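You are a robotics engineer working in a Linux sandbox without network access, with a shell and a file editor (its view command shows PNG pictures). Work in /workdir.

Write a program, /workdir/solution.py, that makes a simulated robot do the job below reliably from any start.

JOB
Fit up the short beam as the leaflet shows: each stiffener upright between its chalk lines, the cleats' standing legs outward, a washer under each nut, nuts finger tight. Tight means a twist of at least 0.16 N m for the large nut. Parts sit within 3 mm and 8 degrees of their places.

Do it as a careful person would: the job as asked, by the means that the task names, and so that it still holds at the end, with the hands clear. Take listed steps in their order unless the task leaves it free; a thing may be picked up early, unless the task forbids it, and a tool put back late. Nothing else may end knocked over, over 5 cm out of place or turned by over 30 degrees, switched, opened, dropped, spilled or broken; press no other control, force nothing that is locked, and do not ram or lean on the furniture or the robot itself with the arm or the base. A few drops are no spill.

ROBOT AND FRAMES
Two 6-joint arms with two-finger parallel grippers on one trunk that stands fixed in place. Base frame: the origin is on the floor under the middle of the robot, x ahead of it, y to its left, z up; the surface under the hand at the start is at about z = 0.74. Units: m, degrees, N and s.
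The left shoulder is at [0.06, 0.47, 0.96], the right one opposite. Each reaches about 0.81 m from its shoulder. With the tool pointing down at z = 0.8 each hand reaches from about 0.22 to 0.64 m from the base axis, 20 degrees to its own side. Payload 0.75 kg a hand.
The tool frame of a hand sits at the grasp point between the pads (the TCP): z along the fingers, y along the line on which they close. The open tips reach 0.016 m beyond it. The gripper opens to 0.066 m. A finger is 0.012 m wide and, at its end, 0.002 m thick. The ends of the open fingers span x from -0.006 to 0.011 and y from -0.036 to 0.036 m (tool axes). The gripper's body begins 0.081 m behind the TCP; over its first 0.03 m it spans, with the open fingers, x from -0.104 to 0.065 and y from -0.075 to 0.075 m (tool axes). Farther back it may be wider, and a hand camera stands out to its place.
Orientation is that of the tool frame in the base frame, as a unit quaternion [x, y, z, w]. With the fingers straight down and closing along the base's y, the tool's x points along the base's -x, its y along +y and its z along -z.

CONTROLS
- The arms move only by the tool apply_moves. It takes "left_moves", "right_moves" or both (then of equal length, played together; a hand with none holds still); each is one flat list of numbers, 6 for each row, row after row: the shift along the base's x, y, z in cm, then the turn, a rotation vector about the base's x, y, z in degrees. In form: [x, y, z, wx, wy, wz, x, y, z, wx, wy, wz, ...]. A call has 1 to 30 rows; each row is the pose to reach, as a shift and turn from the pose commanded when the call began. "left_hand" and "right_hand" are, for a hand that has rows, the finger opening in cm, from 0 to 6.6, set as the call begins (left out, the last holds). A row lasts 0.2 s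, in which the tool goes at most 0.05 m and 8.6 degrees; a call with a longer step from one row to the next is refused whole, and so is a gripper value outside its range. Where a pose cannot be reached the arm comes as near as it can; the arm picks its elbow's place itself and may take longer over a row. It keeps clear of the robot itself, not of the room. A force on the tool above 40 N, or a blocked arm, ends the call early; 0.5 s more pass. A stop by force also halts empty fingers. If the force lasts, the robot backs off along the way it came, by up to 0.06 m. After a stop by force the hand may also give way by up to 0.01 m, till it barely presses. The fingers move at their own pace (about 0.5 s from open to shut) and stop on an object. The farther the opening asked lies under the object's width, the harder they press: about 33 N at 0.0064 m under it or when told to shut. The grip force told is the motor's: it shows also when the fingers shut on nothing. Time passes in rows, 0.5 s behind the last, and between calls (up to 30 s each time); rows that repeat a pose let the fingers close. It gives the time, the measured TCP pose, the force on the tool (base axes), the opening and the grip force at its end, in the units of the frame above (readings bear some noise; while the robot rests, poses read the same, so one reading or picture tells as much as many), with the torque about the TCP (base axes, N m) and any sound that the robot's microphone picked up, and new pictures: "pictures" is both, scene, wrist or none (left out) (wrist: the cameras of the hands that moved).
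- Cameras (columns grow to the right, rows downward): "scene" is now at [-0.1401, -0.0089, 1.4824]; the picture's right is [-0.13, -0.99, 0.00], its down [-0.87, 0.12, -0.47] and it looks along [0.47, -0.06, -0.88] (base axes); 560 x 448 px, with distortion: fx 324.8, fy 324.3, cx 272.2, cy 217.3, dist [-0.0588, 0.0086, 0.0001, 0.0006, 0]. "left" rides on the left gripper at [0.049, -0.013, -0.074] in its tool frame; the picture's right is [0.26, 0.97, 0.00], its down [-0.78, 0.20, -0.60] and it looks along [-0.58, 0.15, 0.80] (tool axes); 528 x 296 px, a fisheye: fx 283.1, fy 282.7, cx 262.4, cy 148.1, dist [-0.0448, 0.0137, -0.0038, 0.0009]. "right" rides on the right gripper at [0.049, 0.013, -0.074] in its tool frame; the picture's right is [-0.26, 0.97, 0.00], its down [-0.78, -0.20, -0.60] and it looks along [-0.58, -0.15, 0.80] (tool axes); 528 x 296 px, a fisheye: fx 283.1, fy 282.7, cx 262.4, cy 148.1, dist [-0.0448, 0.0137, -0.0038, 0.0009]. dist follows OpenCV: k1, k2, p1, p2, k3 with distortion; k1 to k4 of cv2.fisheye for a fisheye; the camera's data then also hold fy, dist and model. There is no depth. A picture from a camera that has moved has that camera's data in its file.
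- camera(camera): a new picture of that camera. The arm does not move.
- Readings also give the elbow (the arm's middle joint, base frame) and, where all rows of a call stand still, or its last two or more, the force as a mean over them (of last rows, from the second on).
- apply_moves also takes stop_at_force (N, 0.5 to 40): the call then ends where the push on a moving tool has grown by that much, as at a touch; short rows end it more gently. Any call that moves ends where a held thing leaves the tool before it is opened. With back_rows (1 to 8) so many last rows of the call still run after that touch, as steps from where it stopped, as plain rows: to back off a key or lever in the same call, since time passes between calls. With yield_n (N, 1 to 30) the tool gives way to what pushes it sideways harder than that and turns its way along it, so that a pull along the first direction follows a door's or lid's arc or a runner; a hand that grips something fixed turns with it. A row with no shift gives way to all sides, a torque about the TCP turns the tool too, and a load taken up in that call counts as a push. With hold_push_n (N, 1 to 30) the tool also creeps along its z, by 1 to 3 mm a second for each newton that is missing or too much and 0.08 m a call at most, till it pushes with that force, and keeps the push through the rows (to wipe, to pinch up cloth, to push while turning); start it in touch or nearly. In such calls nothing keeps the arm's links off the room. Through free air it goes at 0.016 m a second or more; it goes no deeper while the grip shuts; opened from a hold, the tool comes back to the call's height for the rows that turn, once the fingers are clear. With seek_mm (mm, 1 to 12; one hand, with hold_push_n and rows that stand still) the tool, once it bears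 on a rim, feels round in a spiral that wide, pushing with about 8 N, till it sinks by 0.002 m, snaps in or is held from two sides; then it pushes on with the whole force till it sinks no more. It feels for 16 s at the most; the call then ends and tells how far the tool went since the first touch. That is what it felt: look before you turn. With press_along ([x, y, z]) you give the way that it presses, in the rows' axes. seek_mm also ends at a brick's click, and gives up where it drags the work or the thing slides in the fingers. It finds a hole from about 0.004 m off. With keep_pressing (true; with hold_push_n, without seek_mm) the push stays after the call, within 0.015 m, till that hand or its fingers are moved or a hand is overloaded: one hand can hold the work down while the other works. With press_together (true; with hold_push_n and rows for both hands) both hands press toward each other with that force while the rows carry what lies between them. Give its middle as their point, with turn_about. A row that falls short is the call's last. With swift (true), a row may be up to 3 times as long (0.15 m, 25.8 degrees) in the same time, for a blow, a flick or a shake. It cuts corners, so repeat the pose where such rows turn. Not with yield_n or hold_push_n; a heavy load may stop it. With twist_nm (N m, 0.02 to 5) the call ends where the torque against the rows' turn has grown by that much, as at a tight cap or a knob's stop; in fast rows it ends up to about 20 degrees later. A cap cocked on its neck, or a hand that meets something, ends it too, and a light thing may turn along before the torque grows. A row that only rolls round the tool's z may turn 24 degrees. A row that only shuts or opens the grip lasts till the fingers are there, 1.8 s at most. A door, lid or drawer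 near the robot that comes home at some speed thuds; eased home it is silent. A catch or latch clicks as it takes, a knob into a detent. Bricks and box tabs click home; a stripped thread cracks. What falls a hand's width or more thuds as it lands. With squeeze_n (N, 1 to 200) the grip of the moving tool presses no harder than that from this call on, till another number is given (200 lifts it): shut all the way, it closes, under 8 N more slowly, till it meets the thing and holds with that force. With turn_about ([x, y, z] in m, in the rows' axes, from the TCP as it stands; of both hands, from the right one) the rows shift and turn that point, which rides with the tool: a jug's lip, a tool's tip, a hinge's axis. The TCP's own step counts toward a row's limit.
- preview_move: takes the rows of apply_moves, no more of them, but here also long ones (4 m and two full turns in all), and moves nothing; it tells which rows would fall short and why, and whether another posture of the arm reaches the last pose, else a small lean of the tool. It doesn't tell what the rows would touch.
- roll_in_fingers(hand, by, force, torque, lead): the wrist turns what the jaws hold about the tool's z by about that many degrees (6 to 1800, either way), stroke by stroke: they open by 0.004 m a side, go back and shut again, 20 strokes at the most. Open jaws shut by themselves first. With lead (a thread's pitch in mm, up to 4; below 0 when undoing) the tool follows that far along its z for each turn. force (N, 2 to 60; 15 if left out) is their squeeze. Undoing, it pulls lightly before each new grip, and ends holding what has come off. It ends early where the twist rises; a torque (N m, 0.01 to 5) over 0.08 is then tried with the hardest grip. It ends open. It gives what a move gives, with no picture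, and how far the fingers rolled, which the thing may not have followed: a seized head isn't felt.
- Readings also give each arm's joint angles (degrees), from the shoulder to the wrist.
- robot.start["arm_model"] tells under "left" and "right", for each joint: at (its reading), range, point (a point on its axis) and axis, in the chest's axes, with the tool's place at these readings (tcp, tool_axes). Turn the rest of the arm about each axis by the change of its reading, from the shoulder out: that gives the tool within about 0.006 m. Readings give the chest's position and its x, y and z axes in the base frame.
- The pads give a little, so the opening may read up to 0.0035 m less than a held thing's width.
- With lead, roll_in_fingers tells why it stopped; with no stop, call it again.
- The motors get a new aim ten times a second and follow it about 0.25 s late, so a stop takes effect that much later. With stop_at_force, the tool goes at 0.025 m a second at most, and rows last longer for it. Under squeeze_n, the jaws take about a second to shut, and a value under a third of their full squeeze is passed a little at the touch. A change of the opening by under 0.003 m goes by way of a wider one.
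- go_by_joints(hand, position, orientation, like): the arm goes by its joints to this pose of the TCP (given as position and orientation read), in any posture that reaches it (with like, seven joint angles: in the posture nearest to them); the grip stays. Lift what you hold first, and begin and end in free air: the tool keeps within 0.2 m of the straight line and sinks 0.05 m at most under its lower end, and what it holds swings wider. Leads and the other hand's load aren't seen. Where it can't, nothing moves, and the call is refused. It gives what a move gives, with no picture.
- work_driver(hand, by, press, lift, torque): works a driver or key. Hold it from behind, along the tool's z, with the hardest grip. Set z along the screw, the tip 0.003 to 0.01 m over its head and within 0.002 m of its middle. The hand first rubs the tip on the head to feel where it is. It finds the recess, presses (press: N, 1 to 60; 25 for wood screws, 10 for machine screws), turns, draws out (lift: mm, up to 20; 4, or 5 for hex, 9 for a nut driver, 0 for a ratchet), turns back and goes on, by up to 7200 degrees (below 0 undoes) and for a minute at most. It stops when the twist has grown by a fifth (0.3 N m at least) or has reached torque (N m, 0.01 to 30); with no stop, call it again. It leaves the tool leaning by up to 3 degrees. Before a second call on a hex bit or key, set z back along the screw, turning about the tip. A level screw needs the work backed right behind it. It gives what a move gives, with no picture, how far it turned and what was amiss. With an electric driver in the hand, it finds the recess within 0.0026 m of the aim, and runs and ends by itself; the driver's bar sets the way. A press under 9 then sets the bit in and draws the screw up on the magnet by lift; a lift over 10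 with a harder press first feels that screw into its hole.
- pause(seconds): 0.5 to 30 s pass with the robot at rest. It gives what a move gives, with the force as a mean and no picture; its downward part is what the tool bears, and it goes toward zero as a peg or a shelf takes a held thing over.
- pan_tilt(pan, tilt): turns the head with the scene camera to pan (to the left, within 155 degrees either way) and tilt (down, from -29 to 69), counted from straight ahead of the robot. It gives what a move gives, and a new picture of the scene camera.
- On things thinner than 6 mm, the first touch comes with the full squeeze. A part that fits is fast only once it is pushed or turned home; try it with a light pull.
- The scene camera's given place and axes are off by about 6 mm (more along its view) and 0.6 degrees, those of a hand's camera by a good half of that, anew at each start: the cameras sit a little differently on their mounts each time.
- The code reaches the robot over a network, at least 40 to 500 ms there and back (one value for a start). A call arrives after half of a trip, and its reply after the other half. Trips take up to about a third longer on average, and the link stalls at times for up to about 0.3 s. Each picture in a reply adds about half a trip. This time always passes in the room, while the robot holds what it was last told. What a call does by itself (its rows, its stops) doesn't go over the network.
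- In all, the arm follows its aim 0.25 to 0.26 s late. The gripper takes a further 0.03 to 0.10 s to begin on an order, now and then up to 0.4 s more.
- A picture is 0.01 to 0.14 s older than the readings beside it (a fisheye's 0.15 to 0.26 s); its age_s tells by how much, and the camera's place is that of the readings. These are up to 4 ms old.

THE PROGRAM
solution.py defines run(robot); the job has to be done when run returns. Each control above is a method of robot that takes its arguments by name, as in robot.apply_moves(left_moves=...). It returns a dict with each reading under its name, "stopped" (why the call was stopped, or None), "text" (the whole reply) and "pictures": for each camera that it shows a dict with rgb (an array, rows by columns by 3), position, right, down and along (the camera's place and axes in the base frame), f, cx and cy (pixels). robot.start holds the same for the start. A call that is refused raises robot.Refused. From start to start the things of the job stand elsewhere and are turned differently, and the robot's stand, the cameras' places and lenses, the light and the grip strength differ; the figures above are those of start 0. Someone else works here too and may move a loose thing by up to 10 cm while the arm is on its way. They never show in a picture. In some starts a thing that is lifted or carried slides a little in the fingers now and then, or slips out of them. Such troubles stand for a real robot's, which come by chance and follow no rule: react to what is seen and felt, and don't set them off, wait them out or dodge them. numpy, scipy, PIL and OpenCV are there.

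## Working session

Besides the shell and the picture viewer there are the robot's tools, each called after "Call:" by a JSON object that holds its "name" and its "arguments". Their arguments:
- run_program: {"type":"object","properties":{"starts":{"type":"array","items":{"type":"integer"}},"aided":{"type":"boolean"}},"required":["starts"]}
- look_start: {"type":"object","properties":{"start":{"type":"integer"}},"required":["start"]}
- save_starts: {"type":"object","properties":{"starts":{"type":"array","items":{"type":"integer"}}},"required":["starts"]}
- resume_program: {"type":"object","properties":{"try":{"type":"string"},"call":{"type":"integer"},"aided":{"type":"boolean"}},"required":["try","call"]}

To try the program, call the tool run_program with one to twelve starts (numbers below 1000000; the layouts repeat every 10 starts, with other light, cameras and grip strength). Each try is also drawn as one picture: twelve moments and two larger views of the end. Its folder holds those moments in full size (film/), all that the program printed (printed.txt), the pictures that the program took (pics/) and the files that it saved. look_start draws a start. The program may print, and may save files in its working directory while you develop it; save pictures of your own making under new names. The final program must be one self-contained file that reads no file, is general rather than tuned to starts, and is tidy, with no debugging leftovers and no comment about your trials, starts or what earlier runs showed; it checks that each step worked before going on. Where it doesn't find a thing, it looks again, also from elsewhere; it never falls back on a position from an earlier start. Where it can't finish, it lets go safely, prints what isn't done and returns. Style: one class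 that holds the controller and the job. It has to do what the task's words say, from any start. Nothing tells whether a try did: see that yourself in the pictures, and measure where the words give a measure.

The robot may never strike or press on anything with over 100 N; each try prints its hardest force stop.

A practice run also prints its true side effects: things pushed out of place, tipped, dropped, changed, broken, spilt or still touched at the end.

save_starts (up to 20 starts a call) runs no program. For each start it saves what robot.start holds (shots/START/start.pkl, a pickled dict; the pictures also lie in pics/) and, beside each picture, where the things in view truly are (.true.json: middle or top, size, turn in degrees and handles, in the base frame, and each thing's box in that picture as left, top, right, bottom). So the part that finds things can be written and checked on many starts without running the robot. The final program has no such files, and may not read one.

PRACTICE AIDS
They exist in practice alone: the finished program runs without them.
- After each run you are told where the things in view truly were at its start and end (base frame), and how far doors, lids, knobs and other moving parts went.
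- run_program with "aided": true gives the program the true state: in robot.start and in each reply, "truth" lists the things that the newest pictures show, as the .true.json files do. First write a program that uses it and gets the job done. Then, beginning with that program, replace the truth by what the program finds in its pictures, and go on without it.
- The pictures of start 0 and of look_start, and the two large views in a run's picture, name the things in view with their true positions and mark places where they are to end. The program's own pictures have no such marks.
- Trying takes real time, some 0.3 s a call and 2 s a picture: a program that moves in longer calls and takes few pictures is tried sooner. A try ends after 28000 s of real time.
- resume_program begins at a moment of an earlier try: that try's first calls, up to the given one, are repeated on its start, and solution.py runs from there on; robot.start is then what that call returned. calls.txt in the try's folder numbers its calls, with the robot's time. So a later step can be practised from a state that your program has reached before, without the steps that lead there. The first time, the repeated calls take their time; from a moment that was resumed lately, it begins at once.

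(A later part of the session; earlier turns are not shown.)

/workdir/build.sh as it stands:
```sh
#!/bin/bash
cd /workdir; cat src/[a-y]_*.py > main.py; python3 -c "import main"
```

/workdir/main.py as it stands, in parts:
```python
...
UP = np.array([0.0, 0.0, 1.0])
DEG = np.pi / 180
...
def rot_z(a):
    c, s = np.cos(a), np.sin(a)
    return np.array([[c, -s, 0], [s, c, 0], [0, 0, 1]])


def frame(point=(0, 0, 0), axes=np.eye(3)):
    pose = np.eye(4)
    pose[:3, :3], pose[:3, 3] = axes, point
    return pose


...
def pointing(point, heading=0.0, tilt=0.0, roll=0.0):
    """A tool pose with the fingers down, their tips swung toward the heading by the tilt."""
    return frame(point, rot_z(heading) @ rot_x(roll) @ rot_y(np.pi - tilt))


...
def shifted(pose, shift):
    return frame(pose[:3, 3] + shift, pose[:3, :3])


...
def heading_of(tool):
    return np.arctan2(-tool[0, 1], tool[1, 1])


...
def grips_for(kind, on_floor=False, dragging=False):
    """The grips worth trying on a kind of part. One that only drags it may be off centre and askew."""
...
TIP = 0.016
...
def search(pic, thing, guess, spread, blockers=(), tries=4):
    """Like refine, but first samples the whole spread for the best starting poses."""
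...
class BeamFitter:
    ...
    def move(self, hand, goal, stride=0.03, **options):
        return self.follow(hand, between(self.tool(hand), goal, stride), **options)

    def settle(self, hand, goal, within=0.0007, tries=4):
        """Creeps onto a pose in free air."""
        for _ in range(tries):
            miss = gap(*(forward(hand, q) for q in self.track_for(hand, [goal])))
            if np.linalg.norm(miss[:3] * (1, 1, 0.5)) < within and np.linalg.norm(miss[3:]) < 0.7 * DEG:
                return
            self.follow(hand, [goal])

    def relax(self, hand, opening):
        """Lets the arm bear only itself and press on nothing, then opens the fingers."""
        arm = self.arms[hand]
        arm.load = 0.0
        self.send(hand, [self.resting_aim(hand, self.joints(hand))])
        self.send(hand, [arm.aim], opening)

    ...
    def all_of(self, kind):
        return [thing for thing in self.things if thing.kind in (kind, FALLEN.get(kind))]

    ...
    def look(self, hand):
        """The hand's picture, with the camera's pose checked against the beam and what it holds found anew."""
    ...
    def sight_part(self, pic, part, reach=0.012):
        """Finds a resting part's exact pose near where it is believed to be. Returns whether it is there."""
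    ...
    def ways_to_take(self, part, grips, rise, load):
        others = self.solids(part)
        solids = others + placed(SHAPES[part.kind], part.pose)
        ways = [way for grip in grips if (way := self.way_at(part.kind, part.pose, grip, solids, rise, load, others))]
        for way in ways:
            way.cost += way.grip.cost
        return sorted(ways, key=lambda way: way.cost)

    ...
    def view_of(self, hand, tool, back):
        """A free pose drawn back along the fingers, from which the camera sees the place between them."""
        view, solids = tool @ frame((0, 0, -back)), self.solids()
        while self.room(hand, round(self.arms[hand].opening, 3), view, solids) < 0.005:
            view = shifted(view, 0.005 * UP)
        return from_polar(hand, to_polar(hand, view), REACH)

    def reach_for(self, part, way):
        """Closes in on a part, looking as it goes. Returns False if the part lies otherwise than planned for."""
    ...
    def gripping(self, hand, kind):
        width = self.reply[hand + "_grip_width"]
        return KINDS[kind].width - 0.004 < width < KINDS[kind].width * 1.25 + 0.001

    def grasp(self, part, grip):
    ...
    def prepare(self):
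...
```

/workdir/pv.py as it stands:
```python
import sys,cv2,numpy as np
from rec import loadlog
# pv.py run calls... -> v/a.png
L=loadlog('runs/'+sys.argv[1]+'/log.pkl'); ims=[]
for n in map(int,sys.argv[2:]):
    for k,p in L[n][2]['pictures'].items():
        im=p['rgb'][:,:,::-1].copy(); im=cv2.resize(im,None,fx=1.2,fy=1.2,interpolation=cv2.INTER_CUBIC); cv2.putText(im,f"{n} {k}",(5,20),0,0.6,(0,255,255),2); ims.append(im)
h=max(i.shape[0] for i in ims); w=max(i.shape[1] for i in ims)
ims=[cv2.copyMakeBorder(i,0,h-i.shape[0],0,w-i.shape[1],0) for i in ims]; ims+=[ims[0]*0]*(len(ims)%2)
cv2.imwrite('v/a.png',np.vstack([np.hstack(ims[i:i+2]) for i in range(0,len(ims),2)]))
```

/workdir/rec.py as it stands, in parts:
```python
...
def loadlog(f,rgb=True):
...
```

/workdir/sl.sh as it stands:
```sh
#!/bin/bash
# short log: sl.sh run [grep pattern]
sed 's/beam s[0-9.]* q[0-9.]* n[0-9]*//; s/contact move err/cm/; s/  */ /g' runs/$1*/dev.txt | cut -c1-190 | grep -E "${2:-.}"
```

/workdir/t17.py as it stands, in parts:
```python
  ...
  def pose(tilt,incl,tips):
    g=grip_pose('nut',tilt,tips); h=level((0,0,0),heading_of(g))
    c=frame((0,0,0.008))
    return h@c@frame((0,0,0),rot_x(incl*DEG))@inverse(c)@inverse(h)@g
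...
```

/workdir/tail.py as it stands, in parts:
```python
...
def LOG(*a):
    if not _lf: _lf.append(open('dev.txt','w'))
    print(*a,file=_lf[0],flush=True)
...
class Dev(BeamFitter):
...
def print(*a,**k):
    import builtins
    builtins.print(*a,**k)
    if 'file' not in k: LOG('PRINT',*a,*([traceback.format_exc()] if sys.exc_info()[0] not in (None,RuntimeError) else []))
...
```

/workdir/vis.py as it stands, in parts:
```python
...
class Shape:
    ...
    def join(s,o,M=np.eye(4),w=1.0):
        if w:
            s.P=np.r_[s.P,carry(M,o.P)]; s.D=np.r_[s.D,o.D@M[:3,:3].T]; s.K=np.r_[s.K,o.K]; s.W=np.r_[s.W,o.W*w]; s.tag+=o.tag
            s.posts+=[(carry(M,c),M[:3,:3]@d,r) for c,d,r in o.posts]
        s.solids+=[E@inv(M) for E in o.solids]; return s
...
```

```bash
cd /workdir && ./sl.sh 020_start47 'PLAN|PRINT|!|notice|survey|strokes' | cut -c1-150; ./sl.sh 020_start49 | sed -n '4,45p' | cut -c1-150
```

```text
5/5s survey le[908 -98] ra[430 53] wa[429 134] wa[429 80] wa[430 26] wa[430 -28] ho[459 291] st[459 291] ho[ 462 -401] st[ 462 -401] nu[ 388 -112] nu[
17/67s PLAN stiffener [-144.8 345.1 -9. ] y-90 -> 0 relay left c6.0 t0 h-90>-90 1s
28/91s PLAN stiffener [-230.6 99.1 -13. ] y-90 -> 0 seat right c3.4 t50 h90>-0 1s
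46/132s PLAN stiffener [-145.3 -346.1 -9. ] y-90 -> 1 seat right c1.9 t33 h89>-0 0s
65/172s PLAN cleat [118.5 353.5 -12. ] y-152 -> 0 drag left c5.8 t35 h-63>-63 0s
67/183s PLAN cleat [109.8 349.1 -13.1] y25 -> 0 drag left c7.2 t35 h-41>-41 0s
75/200s PLAN cleat [ 6.4 407. -13.8] y25 -> 0 drag left c3.2 t15 h-66>-66 0s
76/204s PLAN cleat [ 31.4 407.6 -13.3] y50 -> 0 drag left c2.6 t15 h-40>-40 0s
84/221s PLAN cleat [-72.4 465.4 -13.5] y50 -> 0 seat left c0.7 t30 h-40>-0 0s
97/247s PLAN cleat [ 104.1 -343.7 -12. ] y111 -> 1 drag right c4.4 t15 h20>20 0s
107/272s PLAN cleat [ -14.3 -344.7 -11.8] y112 -> 1 relay right c3.0 t25 h22>120 1s
118/297s PLAN cleat [ -47.4 -348.2 -12. ] y-150 -> 1 seat right c0.4 t20 h-60>-0 0s
 !124 stopped in row 11 (right hand): the held thing left the tool; the commanded pose is now the measured one
PRINT Trouble: the right arm's move ended early: stopped in row 11 (right hand): the held thing left the tool; the commanded pose is now the measured 
129/321s notice cleat [('cleat', '[ -36.5 -350.8 -11.5] y-157')]
130/331s PLAN cleat [ -36.5 -350.9 -11.6] y-157 -> 1 seat right c0.6 t20 h-67>-0 0s
144/359s PLAN washer [-175.1 134.3 4. ] y-90 -> 0 seat left c3.3 t40 h10>9 4s
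171/412s PLAN washer [-175.3 188.3 4. ] y-90 -> 1 seat left c1.4 t20 h-10>6 1s
186/440s PLAN washer [-174.8 26.3 4. ] y-90 -> 2 seat right c1.1 t20 h30>-16 1s
201/475s PLAN washer [-175. 80.3 4. ] y-90 -> 3 seat right c1.2 t10 h50>-7 1s
218/507s PLAN nut [-91.1 -27.8 -12. ] y-10 -> 0 drag right c5.5 t15 h-1>-1 1s
245/611s PLAN nut [-91.9 -17.2 -13.6] y-97 -> 0 drag right c5.9 t25 h-7>-7 1s
247/617s PLAN nut [-119.4 46.5 -12. ] y-30 -> 1 seat left c1.0 t25 h-1>15 1s
263/656s strokes left t-20 [-203.9 -203.9 -157.9 -157.9] op0.032 3s
435/998s PLAN nut [ -57. -247.7 -12. ] y-10 -> 2 seat right c0.5 t20 h80>75 1s
452/1036s strokes right t10 [-7.8 -7.8 58.2 58.2] op0.032 1s
598/1366s PLAN nut [-217.5 -57.1 -12. ] y20 -> 3 seat right c0.1 t-0 h49>179 1s
616/1406s strokes right t0 [-136.4 -136.4 188.6 188.6] op0.036 0s
 !679 stopped in row 2 (right hand): the torque grew by the amount asked; the commanded pose is now the measured one
683/1537s nut True z0.2 d[-0. -0. -0.] 0 z0.805 y136 t0 | T 8>4:-12!w23
PRINT Trouble: no way was found to move a nut
PRINT Trouble: no way was found to move a nut
PRINT Trouble: no way was found to move a nut
PRINT Trouble: no way was found to move a nut
PRINT Trouble: no way was found to move a nut
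PRINT Trouble: no way was found to move a nut
PRINT Not done: 1 x nut
17/67s PLAN stiffener [-144.4 345.8 -9. ] y-90 -> 0 seat left c1.0 t10 h-90>0 0s
18/73s see True s0.87 q0.65 n130 [-144.1 345.8 -9.8] y-90 moved [ 0.4 0. -0.8] true [0.35, 0.395] z0.743 y-90 t0
19/75s see True s0.95 q0.74 n143 [-144.5 342.8 -9.8] y-90 moved [-0.5 -3. 0.1] true [0.35, 0.395] z0.743 y-90 t0
24/82s grasp w 0.0076 33.3 off [-0.4 0.6 -0.2]
25/88s held [ 0.1 0.2 -0.8] [-0.4 0.4 0. ] at [ -1.2 44.9 102.8] y-18 lean0.4 true [0.492, 0.097] z0.855 y-18 t0
26/90s held [ 0.2 -0. -0.2] [ 0. 0. -0.] at [-0.6 44.3 87.6] y-18 lean0.1 true [0.493, 0.096] z0.84 y-18 t0
28/93s cm [ 0.7 -1.1 0. ] F [0.8, -0.8, -0.9] [ 0.7 43.9 69. ] y-18
29/95s cm [ 2.6 -0.5 0.6] F [1.8, -0.8, -1.6] [ 2.7 44.4 48.1] y-18
30/96s cm [ 2.7 -0.8 2.4] F [1.9, -1.9, 2.0] [ 2.9 44.1 42.9] y-18
32/100s cm [-0. -1.8 0.8] F [-0.7, -1.9, -1.4] [ 2.1 43.1 43.3] y-0
33/102s cm [-0.1 -2.1 -0.7] F [-2.9, -1.1, -7.0] [ 1.8 42.7 46.8] y0
34/103s cm [-0.2 -2.1 2.6] F [2.1, -5.0, -4.9] [ 1.9 42.7 45.1] y-0
35/104s cm [-0.4 1.1 -2.4] F [2.3, -1.0, -6.6] [ 1.6 46.2 45.1] y0
36/106s cm [-0.1 0.8 1. ] F [-1.7, 1.4, 0.9] [ 2. 45.8 43.5] y-0
39/110s seated False [-0.1 47.8 44.5] y-0 lean0.0 true [0.496, 0.098] z0.795 y0 t0
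PRINT Trouble: the stiffener is not on its seat
39/110s PLAN stiffener [-0.1 47.8 44.5] y-0 -> 0 seat left c0.2 t10 h-0>-0 0s
40/113s see True s0.97 q0.89 n108 [ 1.6 47.9 43.7] y-0 moved [ 1.7 0.1 -0.7] true [0.496, 0.098] z0.795 y0 t0
43/118s grasp w 0.0078 32.7 off [-0.7 -0.7 -0. ]
44/120s cm [ 1.3 -0.6 1.2] F [-5.3, 5.1, -3.0] [ 1.3 44.3 48.7] y0
45/122s cm [ 1.1 -1. 1.3] F [2.3, -1.0, 5.8] [ 1.1 43.9 43.8] y0
48/126s seated True [-0.1 45.3 44.5] y0 lean0.0 true [0.495, 0.095] z0.795 y0 t0
48/126s PLAN stiffener [-145.5 -344.7 -9. ] y-90 -> 1 seat right c2.0 t30 h90>-0 0s
50/137s see True s0.99 q0.80 n120 [-144.2 -343.9 -9.3] y-90 moved [ 1.3 0.9 -0.3] true [0.35, -0.295] z0.743 y-90 t0
51/140s see True s0.98 q0.77 n134 [-144. -343.4 -8.9] y-90 moved [0.3 0.5 0.4] true [0.35, -0.295] z0.743 y-90 t0
55/146s grasp w 0.0077 33.1 off [ 0.4 0.6 -0.2]
56/152s held [-0.1 -0. 0.1] [-0. -0.2 0.1] at [ 0.2 -43.5 102.6] y18 lean0.3 true [0.493, 0.006] z0.855 y-162 t0
57/154s held [-0.1 -0. -0.1] [ 0. -0.1 0.1] at [ 0.7 -45.7 86.5] y18 lean0.2 true [0.494, 0.004] z0.837 y-162 t1
62/162s cm [-0.9 0.1 1.1] F [1.2, 0.8, -2.1] [ -0.9 -44.9 70.1] y18
63/163s cm [-0.8 0.1 1. ] F [0.2, 1.5, -1.4] [ -0.8 -44.9 48.5] y18
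64/165s cm [0.1 1.3 3.2] F [-0.4, 0.5, -0.5] [ 0.3 -43.6 43.7] y18
66/170s cm [0.2 2.5 2.3] F [-0.2, -1.9, -1.0] [ 1.6 -42.2 44.8] y-0
67/171s cm [ 0.1 0.5 -2.2] F [-2.5, -4.5, -4.0] [ 1.4 -44.5 45.3] y-0
68/172s cm [0.5 1.3 1.4] F [2.6, 5.7, 7.6] [ 2.1 -43.7 43.9] y-0
69/173s cm [0.1 2.3 3.1] F [-4.9, -7.0, -3.6] [ 1.5 -42.7 50.6] y-0
70/175s cm [0.6 1.3 1. ] F [1.0, 3.6, 5.7] [ 2.2 -43.6 43.5] y0
71/176s cm [0.1 1.6 1. ] F [-3.9, -5.6, -3.5] [ 1.4 -43.4 48.5] y-0
72/178s cm [ 0.5 -0. 1.7] F [1.2, 1.9, -1.8] [ 1.9 -45. 44.2] y-0
75/183s seated True [ 0. -45.1 44.2] y-0 lean0.0 true [0.495, 0.005] z0.795 y180 t0
75/183s PLAN cleat [135.7 313.5 -12. ] y99 -> 0 drag left c1.9 t-0 h9>9 0s
77/194s see True s0.86 q0.76 n141 [131.5 311. -12.2] y97 moved [-4.3 -2.5 -0.2] beam nofit true [0.627, 0.36] z0.74 y97 t0
78/196s see True s0.83 q0.63 n158 [130.8 311. -13.9] y97 moved [-0.6 0. -1.7] beam nofit true [0.627, 0.36] z0.74 y97 t0
```

```bash
cd /workdir && cat t14.py; python3 t14.py 020_start48 right 93 97; python3 t14.py 020_start47 right 122 126; python3 t14.py 020_start46 left 322 332;  python3 t14.py 020_start46 left 408 417; python3 - <<'E'
from rec import loadlog
L=loadlog('runs/020_start48/log.pkl')
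print(L[95][2]['text'][:1500]); print(L[96][2]['text'][:500])
E
```

```text
import sys,pickle,numpy as np
from main import *
np.set_printoptions(precision=1,suppress=True,linewidth=220)
def load(run):
    f=open(f'runs/{run}/log.pkl','rb'); L=[]
    while 1:
        try: L.append(pickle.load(f))
        except EOFError: return L
if __name__=='__main__':
    L=load(sys.argv[1]); h=sys.argv[2]
    for n in range(int(sys.argv[3]),int(sys.argv[4])+1):
        name,kw,r=L[n]
        if h+'_position' not in r: print(n,name); continue
        rows=np.array(kw.get(h+'_moves',[])).reshape(-1,6)
        print(n,name,len(rows),{k:v for k,v in kw.items() if 'moves' not in k and k not in('position','orientation','like')},f"t{r['time_s']}",np.array(r[h+'_position'])*1000,'q',read_joints(r,h)/DEG,'F',r[h+'_force'],r[h+'_moment'],'w',r[h+'_grip_width'],r[h+'_finger_force'],f"str{stretch(h,read_pose(r,h)):.3f}",(r['stopped'] or '')[:60])
        if len(sys.argv)>5 and r['stopped']: print(rows[:10])
93 apply_moves 5 {} t257.6 [ 591.  -392.1  780.9] q [ 12.5  36.5  10.4 -46.1  15.6  58.9] F [-3.0, -0.2, 2.3] [-0.07, 0.07, -0.11] w 0.0255 0.0 str0.431 
94 apply_moves 1 {'right_hand': 0.0} t258.8 [ 592.4 -392.1  781.4] q [ 12.5  36.5  10.4 -47.2  15.4  60.1] F [-3.4, -0.1, 1.6] [-0.05, 0.32, -0.06] w 0.0056 32.8 str0.431 
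95 apply_moves 20 {'pictures': 'wrist'} t263.7 [ 591.5 -188.4  901.7] q [ 33.9  34.6 -13.1 -28.8  40.5  46.8] F [-0.5, -0.5, 0.8] [0.03, -0.06, 0.03] w 0.0 25.6 str0.509 
96 apply_moves 5 {'pictures': 'wrist'} t265.1 [ 592.  -187.9  900.3] q [ 33.9  34.8 -13.1 -29.   40.3  47.1] F [0.0, 0.2, -0.1] [-0.03, 0.02, 0.01] w 0.0 26.2 str0.509 stopped in row 1 (right hand): the held thing left the tool;
97 apply_moves 1 {} t266.4 [ 591.  -188.4  899.5] q [ 33.9  34.8 -13.1 -28.8  40.5  47.1] F [1.1, 0.2, 0.8] [0.04, -0.06, 0.01] w 0.0 25.6 str0.509 
122 apply_moves 6 {} t309.4 [ 520.  -413.3  780. ] q [ 15.9  35.2   7.9 -30.   45.7  92.4] F [-2.6, -0.4, 2.4] [-0.04, 0.05, -0.03] w 0.0256 0.2 str0.441 
123 apply_moves 1 {'right_hand': 0.0} t310.5 [ 520.5 -413.5  779.5] q [ 15.9  35.4   7.7 -30.1  45.8  92.4] F [-6.1, 0.0, 2.1] [0.07, 0.02, 0.02] w 0.0059 28.0 str0.441 
124 apply_moves 21 {'pictures': 'wrist'} t313.2 [ 533.9 -400.4  899.6] q [ 16.9  24.5  -0.2 -24.1  61.3  79. ] F [4.2, 1.4, -2.0] [0.07, -0.08, 0.04] w 0.0 22.3 str0.469 stopped in row 11 (right hand): the held thing left the tool
125 apply_moves 1 {} t314.1 [ 530.5 -402.4  897.6] q [ 16.8  24.4   0.4 -24.   61.5  79.4] F [3.7, 2.0, -0.6] [0.02, -0.08, 0.02] w 0.0 21.7 str0.467 
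126 apply_moves 1 {'right_hand': 1.2} t315.2 [ 529.8 -403.4  897.4] q [ 16.8  24.3   0.5 -24.1  61.5  79.4] F [2.3, 1.9, 1.1] [-0.04, -0.01, 0.02] w 0.012 0.0 str0.466 
322 apply_moves 3 {} t755.5 [611.6  46.6 832.2] q [-46.1  67.5 -59.3  38.5  56.4 -85.8] F [-1.4, 1.5, 0.8] [-0.01, 0.0, -0.01] w 0.0323 0.0 str0.597 
323 apply_moves 3 {} t757.0 [612.3  46.  837.3] q [-46.1  67.2 -59.5  38.8  56.6 -86.1] F [5.3, -5.2, -1.9] [0.05, 0.05, 0.03] w 0.0323 0.1 str0.597 
324 apply_moves 1 {'left_hand': 0.0} t758.2 [615.6  57.6 838.7] q [-45.4  66.9 -59.4  38.6  58.2 -85.3] F [-11.4, 10.9, 2.0] [0.24, 0.18, -0.19] w 0.0045 33.2 str0.597 
325 apply_moves 1 {} t759.1 [613.4  57.9 838.8] q [-45.5  66.4 -58.4  38.8  58.2 -85.2] F [-0.8, -0.2, 5.1] [0.19, 0.03, -0.05] w 0.0028 33.1 str0.596 
326 apply_moves 1 {'left_hand': 1.65} t760.2 [613.8  57.2 839.1] q [-45.5  66.4 -58.5  38.6  58.  -85.8] F [3.7, -4.7, -0.3] [0.1, 0.09, 0.07] w 0.0169 0.1 str0.597 
327 apply_moves 12 {'left_hand': 3.2} t766.2 [613.4  43.3 855.6] q [-46.2  67.2 -62.8  37.6  59.  -62.1] F [0.6, -0.9, 1.5] [0.09, 0.11, 0.1] w 0.0319 0.1 str0.600 
328 apply_moves 10 {'left_hand': 3.2, 'pictures': 'wrist'} t768.9 [613.2  46.1 838.8] q [-46.   67.4 -60.2  38.4  57.  -85.6] F [5.1, -5.4, -1.0] [-0.01, 0.02, -0.01] w 0.0319 0.0 str0.598 
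329 apply_moves 2 {} t770.5 [611.2  47.6 830.6] q [-46.   67.5 -59.   38.4  56.5 -86. ] F [6.6, -7.5, -1.1] [0.07, 0.09, 0.08] w 0.0319 0.0 str0.597 
330 apply_moves 3 {} t771.8 [613.9  45.6 842. ] q [-46.   67.3 -60.4  38.3  57.  -85.4] F [-1.4, 1.6, -1.7] [-0.09, -0.06, -0.06] w 0.0319 0.0 str0.598 
331 apply_moves 1 {'left_hand': 0.0} t777.6 [618.   57.9 839.7] q [-45.3  67.  -59.6  39.   57.8 -85.1] F [-7.2, 6.8, 2.0] [0.25, 0.14, -0.1] w 0.005 33.3 str0.597 
332 apply_moves 1 {} t778.6 [617.1  58.5 840.5] q [-45.3  66.8 -59.5  38.9  58.2 -84.6] F [-5.5, 3.5, 3.6] [0.12, 0.04, -0.13] w 0.0033 33.4 str0.597 
408 apply_moves 1 {'left_hand': 0.0} t979.8 [611.4  46.5 829.1] q [-46.1  68.  -59.7  38.3  56.5 -86.1] F [-3.9, 4.2, 3.1] [-0.03, -0.08, -0.05] w 0.0269 33.3 str0.597 
409 apply_moves 12 {} t983.0 [612.8  44.4 829. ] q [-45.8  67.5 -58.7  37.8  54.8 -42.3] F [-6.2, 9.4, 2.1] [-0.46, 0.06, -0.01] w 0.0241 33.0 str0.597 
410 apply_moves 16 {'left_hand': 3.2} t987.1 [615.7  45.8 841.4] q [-45.9  66.6 -58.6  39.2  55.2 -86.5] F [7.0, -6.2, 2.5] [0.12, 0.06, 0.09] w 0.0319 0.1 str0.596 
411 apply_moves 3 {} t988.5 [615.8  45.3 841.2] q [-45.9  67.3 -60.2  38.6  56.2 -85.5] F [-4.1, 5.3, 5.3] [-0.02, -0.1, -0.08] w 0.0318 0.1 str0.598 
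412 apply_moves 2 {} t989.7 [615.9  45.1 841.3] q [-46.   67.5 -60.4  39.   56.3 -85.7] F [-1.3, 2.2, 6.6] [0.07, 0.07, 0.03] w 0.0321 0.0 str0.598 
413 apply_moves 1 {'left_hand': 0.0} t990.8 [614.9  53.1 838. ] q [-45.8  67.3 -59.7  39.6  57.7 -85.6] F [3.3, -2.1, 0.5] [0.05, 0.04, 0.11] w 0.0049 0.1 str0.597 stopped in row 1 (left hand): the force on the tool passed i
414 apply_moves 1 {} t991.8 [614.8  53.2 837.8] q [-45.8  67.3 -59.6  39.6  57.7 -85.7] F [2.4, -4.2, 0.5] [0.03, 0.03, 0.08] w 0.0048 0.1 str0.597 
415 apply_moves 1 {'left_hand': 1.69} t993.0 [613.9  50.7 839.8] q [-46.1  67.2 -59.6  39.8  57.5 -85.8] F [-1.3, 0.4, 0.1] [-0.06, -0.06, -0.08] w 0.017 0.1 str0.597 
416 apply_moves 4 {} t994.7 [611.7  53.2 877.1] q [-46.1  63.8 -60.1  38.4  61.  -82.5] F [5.9, -6.4, -1.4] [0.02, -0.06, 0.01] w 0.0171 0.1 str0.598 
417 go_by_joints 0 {'hand': 'left'} t995.7 [611.6  52.9 881.8] q [-46.1  63.4 -60.3  38.1  61.2 -82.4] F [-5.0, 5.4, -0.5] [-0.05, -0.13, -0.09] w 0.0171 0.0 str0.598 
time_s: 263.7
left_position: [0.2531, 0.4735, 1.0157]
left_orientation: [0.047, 0.999, 0.012, 0.009]
left_force: [2.3, -0.4, 0.3]
left_mean force: [1.78, -0.17, -0.1]
left_moment: [0.02, -0.03, 0.01]
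left_grip_width: 0.0198
left_finger_force: 0.0
left_joint angles: [0.3, -32.1, 0.0, 127.9, -1.3, 83.1, -5.0]
left_elbow: [-0.0524, 0.4719, 1.2456]
right_position: [0.5915, -0.1884, 0.9017]
right_orientation: [-0.037, 0.95, -0.002, 0.31]
right_force: [-0.5, -0.5, 0.8]
right_mean force: [0.45, 0.36, 1.22]
right_moment: [0.03, -0.06, 0.03]
right_grip_width: 0.0
right_finger_force: 25.6
right_joint angles: [33.9, 34.6, 0.0, 76.9, -28.8, 40.5, 46.8]
right_elbow: [0.2419, -0.3475, 1.1731]
right joints allow a turn about the tool's z of: [120.0, -220.0]
chest position: [0.0001, -0.0001, 0.9599]
chest axes: [[1.0, 0.0, 0.0], [0.0, 1.0, 0.0], [0.0, 0.0, 1.0]]
head pan, tilt: [-0.1, 42.1]
time_s: 265.1
left_position: [0.2531, 0.4735, 1.0157]
left_orientation: [0.047, 0.999, 0.011, 0.009]
left_force: [0.6, -0.4, 0.2]
left_moment: [0.01, 0.01, 0.02]
left_grip_width: 0.0198
left_finger_force: 0.0
left_joint angles: [0.3, -32.2, 0.0, 127.9, -1.3, 83.1, -5.0]
left_elbow: [-0.0487, 0.4717, 1.2479]
right_position: [0.592, -0.1879, 0.9003]
right_orientation: [-0.037, 0.95, -0.002, 0.311]
right_force: [0.0, 0.2, -0.1]
right_moment: [-0.03, 0.02, 0.01]
right_grip_width: 0.0
right_finger_fo
```

```bash
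cd /workdir && python3 pv.py 020_start48 95 101 112 113
```

```text
(no output)
```

View /workdir/v/a.png

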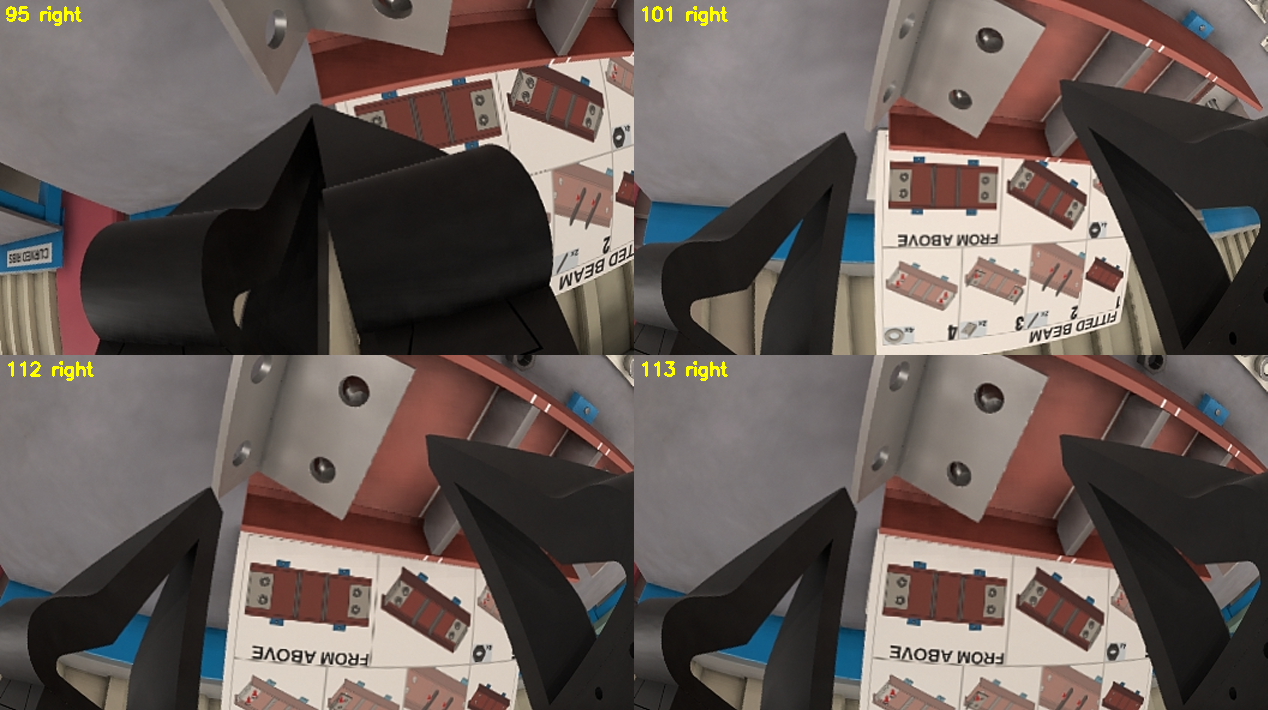

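```bash
cd /workdir && cat t9.py; cat > t19.py <<'E'
import sys,pickle,numpy as np
# total true turn of each nut from its placing to the end
def load(run):
    f=open(f'runs/{run}/log.pkl','rb')
    while 1:
        try: n,kw,r=pickle.load(f); yield n,kw,r.get('truth'),r
        except EOFError: return
for run in sys.argv[1:]:
    tr={}
    for i,(n,kw,T,r) in enumerate(load(run)):
        for t in T or []:
            if t['name']=='large nut' and 0.80<t['foot_top_z'][0]<0.8215 and t['tilt']<6:
                k=next((k for k in tr if np.hypot(k[0]-t['centre'][0],k[1]-t['centre'][1])<0.01),tuple(t['centre'][:2]))
                s=tr.setdefault(k,[])
                if not s or s[-1][1:]!=(t['yaw'],t['foot_top_z'][0]): s.append((i,t['yaw'],t['foot_top_z'][0]))
    for k,s in tr.items():
        print(run,k,' '.join(f"{i}:{y:.0f}/{z*1000-800:.0f}" for i,y,z in s[:4]),'...',' '.join(f"{i}:{y:.0f}/{z*1000-800:.0f}" for i,y,z in s[-3:]),'| d',f"{(s[0][1]-s[-1][1]+180)%360-180:.0f}")
E
python3 t19.py 019_start41 019_start44 020_start40 020_start42 020_start43 020_start47 020_start49 018_start36
```

```text
import sys
from main import *
from rec import loadlog
np.set_printoptions(precision=1,suppress=True,linewidth=220)
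L=loadlog(sys.argv[1]+'/log.pkl',False); off=int(sys.argv[2])
for a,b in zip(sys.argv[3::2],sys.argv[4::2]):
  for n in range(int(a),int(b)+1):
    name,kw,r=L[n-off]; h='left' if 'left_moves' in kw or kw.get('hand')=='left' else 'right'; p=read_pose(r,h)
    t=[(t['centre'],t['yaw']) for t in r.get('truth',[]) if 'nut' in t['name'] and np.linalg.norm(np.array(t['centre'])-p[:3,3])<0.04]
    print(n,name[:5],len(kw.get(h+'_moves',[]))//6,{k:v for k,v in kw.items() if 'moves' not in k and k!='pictures'},f"t{r['time_s']:.0f}",p[:3,3]*1000,f"h{heading_of(p)/DEG:.0f}",'w',r[h+'_grip_width'],r[h+'_finger_force'],'Mz',r[h+'_moment'][2],t,(r['stopped'] or '')[20:60])
019_start41 (0.467, 0.15) 188:-98/17 189:108/17 190:-46/16 191:-53/16 ... 246:-107/5 251:-111/5 257:-113/5 | d 15
019_start41 (0.522, 0.151) 271:-136/21 273:-136/17 278:-136/21 280:-137/17 ... 325:10/6 329:-138/5 330:-155/5 | d 19
019_start41 (0.523, -0.15) 357:41/17 358:-106/17 359:-165/16 361:-164/16 ... 436:35/5 437:31/5 438:30/5 | d 11
019_start41 (0.467, -0.15) 453:-138/17 454:72/17 455:-78/16 456:-93/16 ... 496:71/7 497:-66/6 503:-154/5 | d 16
019_start44 (0.573, 0.15) 213:-4/17 214:-134/17 221:167/16 227:166/16 ... 349:-13/5 354:-16/5 360:-18/5 | d 14
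019_start44 (0.517, 0.15) 376:161/17 377:12/17 378:-63/16 379:-64/16 ... 435:153/5 436:151/5 442:148/5 | d 13
019_start44 (0.573, -0.15) 459:124/17 460:-12/17 466:-11/17 467:-75/16 ... 614:119/5 615:115/5 620:113/5 | d 11
019_start44 (0.517, -0.15) 638:174/17 639:27/17 640:-55/16 648:-54/16 ... 695:168/5 696:165/5 702:161/5 | d 13
020_start40 (0.473, 0.1) 186:-84/17 187:129/17 188:47/16 189:46/16 ... 236:-95/5 237:-96/5 242:-98/5 | d 14
020_start40 (0.418, 0.098) 258:-166/20 263:-166/19 264:46/17 265:-102/16 ... 320:-173/5 321:-175/5 327:-177/5 | d 11
020_start40 (0.473, -0.2) 359:156/17 360:7/17 361:-144/16 362:-159/16 ... 427:149/5 432:144/5 433:145/5 | d 11
020_start40 (0.417, -0.2) 450:-136/17 451:70/17 452:-84/16 453:-91/16 ... 508:-144/5 509:-146/5 515:-150/5 | d 14
020_start42 (0.523, 0.15) 163:-159/17 164:52/17 165:-97/16 166:-112/16 ... 227:-167/5 233:-171/5 241:-173/5 | d 14
020_start42 (0.467, 0.15) 259:-164/17 260:48/17 261:-100/16 262:-115/16 ... 322:-169/5 323:-173/5 324:-175/5 | d 11
020_start42 (0.521, -0.151) 339:-148/20 340:-148/21 344:-146/17 345:64/17 ... 406:-147/5 407:-152/5 408:-155/5 | d 7
020_start42 (0.467, -0.15) 422:-135/17 423:76/17 424:-74/16 425:-89/16 ... 473:-68/6 474:-88/6 480:-154/5 | d 19
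020_start43 (0.473, 0.1) 173:101/17 174:-55/17 175:-136/16 182:-134/16 ... 239:94/5 240:92/5 246:89/5 | d 12
020_start43 (0.416, 0.102) 268:173/20 269:173/17 270:20/17 271:-97/16 ... 334:170/5 335:165/5 341:162/5 | d 11
020_start43 (0.473, -0.2) 374:156/17 375:2/17 376:-152/16 377:-159/16 ... 437:158/5 438:152/5 439:148/5 | d 8
020_start43 (0.417, -0.2) 454:-141/17 455:70/17 456:-81/16 457:-95/16 ... 513:-147/5 514:-149/5 520:-153/5 | d 12
020_start47 (0.564, 0.102) 256:165/20 258:165/21 260:165/17 261:53/17 ... 424:156/5 425:155/5 431:152/5 | d 13
020_start47 (0.623, -0.2) 449:46/17 450:-65/17 455:-66/17 456:-132/16 ... 588:43/5 589:37/5 594:33/5 | d 13
020_start47 (0.567, -0.2) 611:149/17 612:0/17 613:-150/16 614:-165/16 ... 673:147/5 674:140/5 679:136/5 | d 13
020_start49 (0.523, 0.2) 215:150/17 216:2/17 217:-146/16 218:-161/16 ... 276:141/5 281:138/5 282:137/5 | d 13
020_start49 (0.467, 0.2) 300:-32/17 301:178/17 302:28/16 303:14/16 ... 360:-39/5 361:-41/5 368:-45/5 | d 13
020_start49 (0.523, -0.1) 384:160/17 385:160/21 386:160/18 389:160/17 ... 457:153/5 458:151/5 459:150/5 | d 10
020_start49 (0.467, -0.1) 484:-134/17 485:71/17 486:-83/16 487:-91/16 ... 547:-132/5 548:-138/5 549:-142/5 | d 8
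018_start36 (0.623, 0.05) 0:-29/8 2:-24/8 5:-13/8 6:-46/7 ... 41:-44/5 48:-46/5 49:-47/5 | d 18
018_start36 (0.567, 0.05) 73:-32/17 74:-67/17 81:-69/17 82:-103/17 ... 340:-41/5 345:-42/5 358:-43/5 | d 11
018_start36 (0.623, -0.25) 395:51/17 396:-80/17 402:-142/16 403:-143/16 ... 561:45/5 562:41/5 568:40/5 | d 11
```

```bash
cd /workdir && ./sl.sh 020_start47 | awk '/^218\//{f=1} /^247\//{f=0} f' | cut -c1-150; ./sl.sh 020_start47 | tail -16 | cut -c1-150 | head -4;  python3 t14.py 020_start47 right 222 243 | cut -c1-170; cat resume.py; python3 pv.py 020_start47 219 220 244 246
```

```text
218/507s seated True [ -27.8 -149.3 49.9] y-10 lean0.0 true [0.567, -0.199] z0.801 y-172 t0
218/507s PLAN nut [-91.1 -27.8 -12. ] y-10 -> 0 drag right c5.5 t15 h-1>-1 1s
219/512s see True s0.90 q0.61 n56 [-91.2 -28.3 -12.1] y-15 moved [-0.1 -0.5 -0.1] true [0.503, -0.078] z0.739 y44 t3
220/514s see True s0.83 q0.52 n76 [-91.6 -28.8 -12.2] y-15 moved [-0.4 -0.4 -0.2] true [0.503, -0.078] z0.739 y44 t3
223/518s grasp w 0.0253 27.7 off [ 0.1 0.1 -0.1]
224/519s cm [ 5. -8.9 0. ] F [-6.6, -11.4, 4.1] [-91.3 -29.3 -12.2] y-96
226/529s cm [ 5. -9. -0.2] F [-3.8, -9.9, 0.5] [-92.3 -27.2 -12.4] y-96
228/539s cm [ 5.2 -9. -0.3] F [-5.2, -10.4, 3.4] [-93.2 -25.6 -12.5] y-97
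230/548s cm [ 5.2 -8.9 -0.4] F [-7.8, -13.3, 4.9] [-93.3 -23.8 -12.6] y-97
232/558s cm [ 5.2 -9.2 -0.8] F [-8.2, -14.4, 4.7] [-93. -22.3 -13. ] y-97
234/568s cm [ 5.1 -9.2 -0.7] F [-3.8, -9.5, 3.0] [-93. -21.3 -12.9] y-97
236/577s cm [ 5.3 -9. -0.9] F [-8.6, -14.2, 4.2] [-92.5 -20.2 -13.1] y-97
238/587s cm [ 5.1 -9.1 -0.7] F [-4.1, -10.9, 3.5] [-92.2 -19.2 -12.9] y-97
240/597s cm [ 5.2 -9.2 -1. ] F [-7.9, -13.8, 3.5] [-92. -18.2 -13.2] y-97
242/607s cm [ 14.2 -14.5 -0.5] F [12.8, 2.7, -3.3] [-91.9 -17.2 -13.6] y-97
245/611s PLAN nut [-91.9 -17.2 -13.6] y-97 -> 0 drag right c5.9 t25 h-7>-7 1s
246/615s see True s0.82 q0.57 n53 [-88.4 -16.6 -12.2] y-94 moved [3.5 0.5 1.4] true [0.506, -0.066] z0.739 y26 t2
 !679 stopped in row 2 (right hand): the torque grew by the amount asked; the commanded pose is now the measured one
683/1537s nut True z0.2 d[-0. -0. -0.] 0 z0.805 y136 t0 | T 8>4:-12!w23
685/1545s see True s0.81 q0.64 n41 [-88.5 -16.2 -11.9] y-95 moved [-0.9 0.5 0.5] true [0.506, -0.066] z0.739 y26 t2
PRINT Trouble: no way was found to move a nut
222 apply_moves 4 {} t517.2 [498.9 -78.  760.4] q [ 46.3  56.7 -32.5 -16.1  58.1  55.7] F [-5.1, -5.2, 1.4] [-0.04, 0.07, -0.03] w 0.0361 0.1 str0.557 
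223 apply_moves 1 {'right_hand': 0.0} t518.2 [499.9 -78.7 760.7] q [ 46.3  56.7 -32.5 -16.3  58.1  55.8] F [-4.6, -3.9, 6.3] [-0.15, 0.15, 0.02] w 0.0253 27.7 str0.557 
224 apply_moves 2 {} t519.3 [499.9 -78.4 760.8] q [ 46.5  57.  -33.3 -16.7  58.9  56.4] F [-6.6, -11.4, 4.1] [0.1, -0.01, 0.13] w 0.0249 28.1 str0.559 
225 pause 0 {'seconds': 8} t527.9 [499.1 -76.5 760.4] q [ 46.7  57.3 -33.6 -16.8  59.1  56.7] F [-5.0, -9.0, 4.2] [-0.02, 0.0, -0.01] w 0.0241 28.1 str0.560 
226 apply_moves 2 {} t529.0 [499.  -76.3 760.6] q [ 46.7  57.5 -34.2 -16.7  59.7  56.9] F [-3.8, -9.9, 0.5] [0.03, -0.08, 0.1] w 0.024 27.7 str0.560 
227 pause 0 {'seconds': 8} t537.6 [498.1 -74.9 760.5] q [ 46.8  57.7 -34.5 -16.5  60.   57.1] F [-5.3, -9.4, 2.2] [0.03, -0.08, 0.04] w 0.0237 28.1 str0.561 
228 apply_moves 2 {} t538.6 [498.2 -74.7 760.5] q [ 46.8  57.8 -34.8 -16.4  60.2  57. ] F [-5.2, -10.4, 3.4] [-0.23, 0.02, -0.08] w 0.0237 27.9 str0.561 
229 pause 0 {'seconds': 8} t547.2 [498.  -73.3 760.3] q [ 46.9  57.8 -34.8 -16.4  59.9  57.1] F [-3.0, -8.3, 5.6] [-0.29, 0.07, -0.09] w 0.0233 28.1 str0.561 
230 apply_moves 2 {} t548.3 [498.1 -73.  760.4] q [ 46.9  58.  -35.2 -16.4  60.3  57.1] F [-7.8, -13.3, 4.9] [0.06, -0.02, -0.06] w 0.0233 27.8 str0.562 
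231 pause 0 {'seconds': 8} t557.0 [498.3 -71.5 760.1] q [ 47.   58.3 -35.7 -16.4  60.5  57.2] F [-6.4, -10.8, 4.4] [-0.13, 0.0, -0.15] w 0.0233 28.4 str0.563 
232 apply_moves 2 {} t558.0 [498.4 -71.4 760. ] q [ 47.   58.4 -35.9 -16.4  60.7  57.2] F [-8.2, -14.4, 4.7] [-0.03, -0.04, -0.08] w 0.0233 27.9 str0.564 
233 pause 0 {'seconds': 8} t566.6 [498.4 -70.6 760.1] q [ 47.1  58.6 -36.3 -16.4  60.9  57.2] F [-5.4, -11.3, 4.0] [-0.12, -0.01, -0.1] w 0.0233 27.7 str0.564 
234 apply_moves 2 {} t567.7 [498.4 -70.5 760.1] q [ 47.1  58.6 -36.3 -16.4  60.9  57.1] F [-3.8, -9.5, 3.0] [-0.23, 0.12, -0.19] w 0.0233 27.7 str0.565 
235 pause 0 {'seconds': 8} t576.3 [498.7 -69.5 759.8] q [ 47.2  58.7 -36.5 -16.5  60.8  57.2] F [-4.2, -8.8, 3.5] [-0.21, 0.12, -0.16] w 0.0233 27.7 str0.565 
236 apply_moves 2 {} t577.3 [498.9 -69.3 759.9] q [ 47.2  58.9 -37.  -16.4  61.3  57.1] F [-8.6, -14.2, 4.2] [0.1, -0.04, -0.07] w 0.0233 28.3 str0.566 
237 pause 0 {'seconds': 8} t586.0 [499.2 -68.5 760.1] q [ 47.2  59.1 -37.4 -16.4  61.4  57.3] F [-5.3, -10.6, 3.8] [-0.07, 0.0, -0.14] w 0.0233 28.2 str0.567 
238 apply_moves 2 {} t587.0 [499.2 -68.3 760.1] q [ 47.2  59.2 -37.5 -16.4  61.6  57.3] F [-4.1, -10.9, 3.5] [-0.19, 0.1, -0.18] w 0.0233 27.7 str0.567 
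239 pause 0 {'seconds': 8} t595.6 [499.3 -67.4 759.8] q [ 47.3  59.3 -37.6 -16.5  61.4  57.3] F [-3.7, -9.0, 2.5] [-0.23, 0.06, -0.19] w 0.0233 28.1 str0.567 
240 apply_moves 2 {} t596.7 [499.4 -67.3 759.8] q [ 47.3  59.4 -37.9 -16.5  61.7  57.3] F [-7.9, -13.8, 3.5] [-0.01, -0.05, -0.07] w 0.0233 28.1 str0.568 
241 pause 0 {'seconds': 8} t605.3 [499.7 -66.4 759.5] q [ 47.4  59.7 -38.3 -16.5  61.9  57.3] F [-5.7, -11.3, 4.2] [-0.08, 0.01, -0.2] w 0.0232 28.7 str0.568 
242 apply_moves 4 {} t606.8 [499.3 -66.2 759.4] q [ 47.5  59.3 -37.5 -17.1  61.1  58.2] F [12.8, 2.7, -3.3] [-0.13, 0.07, 0.04] w 0.0232 28.2 str0.567 
243 apply_moves 1 {} t607.6 [499.3 -66.1 759.6] q [ 47.6  59.3 -37.4 -17.2  61.   58.4] F [0.3, -0.1, -3.2] [0.04, 0.03, 0.06] w 0.0232 28.3 str0.567 
"""resume.py RUN [call]: lists the saved states, or builds solution.py to go on from one."""
import sys,pickle,base64,zlib,os
from main import *
out=[]; f=open(sys.argv[1]+'/states.pkl','rb')
while True:
    try: out.append(pickle.load(f))
    except EOFError: break
if len(sys.argv)<3: print([(n,sum(t.seat is not None for t in s['things'])) for n,s in out]); sys.exit()
n,s=[o for o in out if o[0]==int(sys.argv[2])][0]
open('extra.py','w').write(f'''
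STATE={base64.b64encode(zlib.compress(pickle.dumps(s)))!r}
def run(robot):
    import base64,zlib
    s=Dev(robot); vars(s).update(pickle.loads(zlib.decompress(base64.b64decode(STATE)))); s.robot.n={n}
    if hasattr(s,'upgrade'): s.upgrade()
    s.prepare=lambda: None
    try: s.do_job()
    except Exception: LOG(traceback.format_exc()); raise
    finally: LOG(s.tag(),'END',{{k:s.undone(k) for k in STEPS}})
''')
os.system('./mk.sh extra.py '+' '.join(sys.argv[3:]))
```

View /workdir/v/a.png

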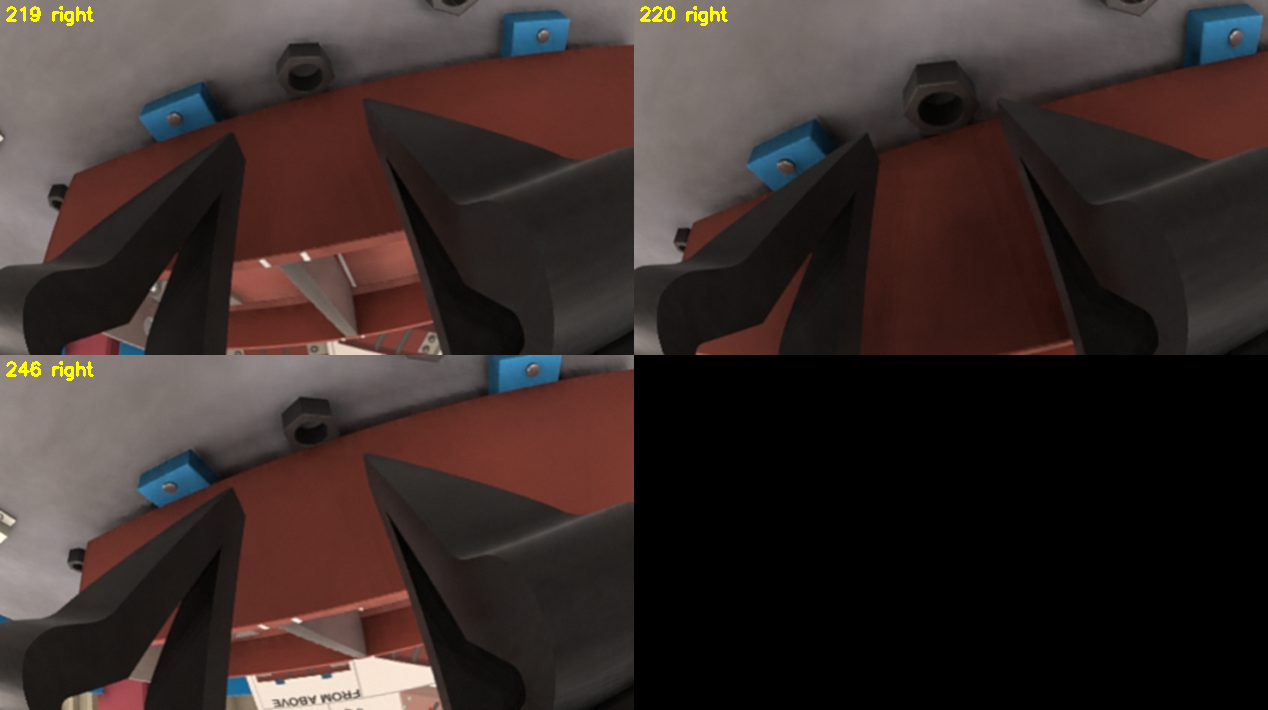

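```bash
cd /workdir && ./sl.sh 020_start40 | awk '/PLAN nut.*drag/{f=1} /strokes/{f=0} f' | cut -c1-130 | head -24; cat mk.sh; cat > x1.py <<'E'

def run(robot):
    s=Dev(robot); LOG(os.getcwd(),sys.argv,[k for k in os.environ if 'START' in k.upper()],list(robot.start.keys())[-6:])
    import re
    m=re.search(r'start(\d+)',os.getcwd()); k=int(m.group(1))//10%10 if m else int(abs(robot.start['left_position'][0])*1e4)%8
    s.prepare()
    nut=min(s.all_of('nut'),key=lambda t:np.linalg.norm(t.pose[:2,3]-(0.503,-0.078)))
    h='right'
    def tr():
        t=[t for t in s.robot.truth if t['name']=='large nut']; t=min(t,key=lambda t:np.linalg.norm(t['centre'][:2]-nut.pose[:2,3]))
        return f"{t['centre']} y{t['yaw']} t{t['tilt']} w{s.reply[h+'_grip_width']} F{s.reply[h+'_force']} tool{s.tool(h)[:3,3]*1000}"
    LOG('strategy',k)
    for attempt in range(3):
        for _ in range(4):
            takes=[w for w in s.ways_to_take(nut,grips_for('nut',True,True),0,0) if w.grip.hand==h]
            if not takes: LOG('no takes'); return
            take=takes[0]
            if s.reach_for(nut,take): break
        LOG('take',take.grip.tilt,heading_of(take.tool)/DEG)
        if k==7:
            tool=s.tool(h); s.move(h,shifted(tool,0.02*UP)); 
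            hook=pointing(nut.pose[:3,3]+0.004*UP,0,12*DEG)@frame((-0.005,0,-TIP))
            s.move(h,shifted(hook,0.015*UP),opening=0.0,wait=3); s.settle(h,shifted(hook,0.013*UP)); s.move(h,hook,0.003,free=False); LOG('hooked',tr())
        else:
            s.grasp(nut,take.grip); LOG('grasped',tr())
        for i in range(10):
            start=s.tool(h); sg=(-1)**i
            pull={0:(-10,0,0),1:(-18,0,0),2:(-12,0,0),3:(-12,8*sg,0),4:(-12,0,8),5:(-12,0,-6),6:(-26,0,0),7:(-18,0,-3)}[k%8]
            if i==0: first=start
            goal=shifted(frame((*start[:2,3],first[2,3]),first[:3,:3]),np.array(pull)/1000)
            if k==2: goal=frame(goal[:3,3],rot_z(sg*15*DEG)@goal[:3,:3])
            stop=s.move(h,goal,0.006,free=False); LOG(i,'pulled',tr())
            if not stop and k not in (2,3): s.reply=s.robot.pause(seconds=5); LOG(i,'waited',tr())
            if k!=7 and not s.gripping(h,'nut') or s.tool(h)[0,3]<first[0,3]-0.014: break
        s.arms[h].part=None; s.relax(h,0.04); s.move(h,s.view_of(h,s.tool(h),0.04),0.012,look=True); nut.seen_close=False; s.sight_part(s.look(h),nut,0.03); LOG('end',tr())
        if nut.pose[0,3]<0.497: LOG('FREE'); return
E
./mk.sh x1.py
```

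```text
331/829s PLAN nut [ -72.7 -209.5 -12. ] y0 -> 2 drag right c2.2 t25 h90>90 1s
333/841s see True s0.90 q0.71 n57 [ -71.1 -209.8 -11.6] y1 moved [ 1.5 -0.3 0.4] true [0.374, -0.26] z0.739 y1 t2
334/844s see True s0.96 q0.69 n74 [ -71.1 -210. -11.3] y2 moved [ 0.1 -0.2 0.3] true [0.374, -0.26] z0.739 y1 t2
337/849s grasp w 0.0231 32.8 off [-0.4 -0.6 -0. ]
338/850s cm [15.9 -1.2 2.3] F [24.0, 7.7, -15.7] [ -72.5 -210.9 -9. ] y0
340/861s cm [17.3 -1.3 4.5] F [21.9, 3.5, -7.2] [ -74.4 -214.3 -6.7] y-0
342/871s cm [ 4.2 -0.6 3.2] F [4.6, 0.4, 2.0] [ -98.4 -209.7 -9. ] y2
345/876s PLAN nut [ -98.4 -209.7 -9. ] y2 -> 2 seat right c0.1 t0 h32>-174 0s
346/882s see True s0.89 q0.72 n53 [ -98.1 -208.3 -11.6] y-1 moved [ 0.3 1.5 -2.6] true [0.347, -0.258] z0.74 y-1 t0
347/884s see True s0.90 q0.76 n77 [ -98.7 -208.2 -11.5] y-2 moved [-0.6 0.1 0.1] true [0.347, -0.258] z0.74 y-1 t0
351/890s grasp w 0.0231 33.3 off [0.5 0. 0.1]
353/899s held [0.4 0. 0.3] [-0.5 -0. -0.1] at [ 29. -150.8 97. ] y96 lean0.6 true [0.474, -0.202] z0.849 y156 t0
354/901s held [-0.2 -0.2 -0. ] [-0.1 -0.6 -0.1] at [ 27.3 -149.6 74.9] y96 lean0.9 true [0.473, -0.201] z0.827 y156 t1
359/910s cm [-0.3 0.8 3.9] F [-2.1, -1.3, 9.8] [ 27.7 -149.1 65.3] y96
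#!/bin/bash
cd /workdir; ./build.sh && cat main.py tail.py "$@" > solution.py && python3 -c "import solution"
```

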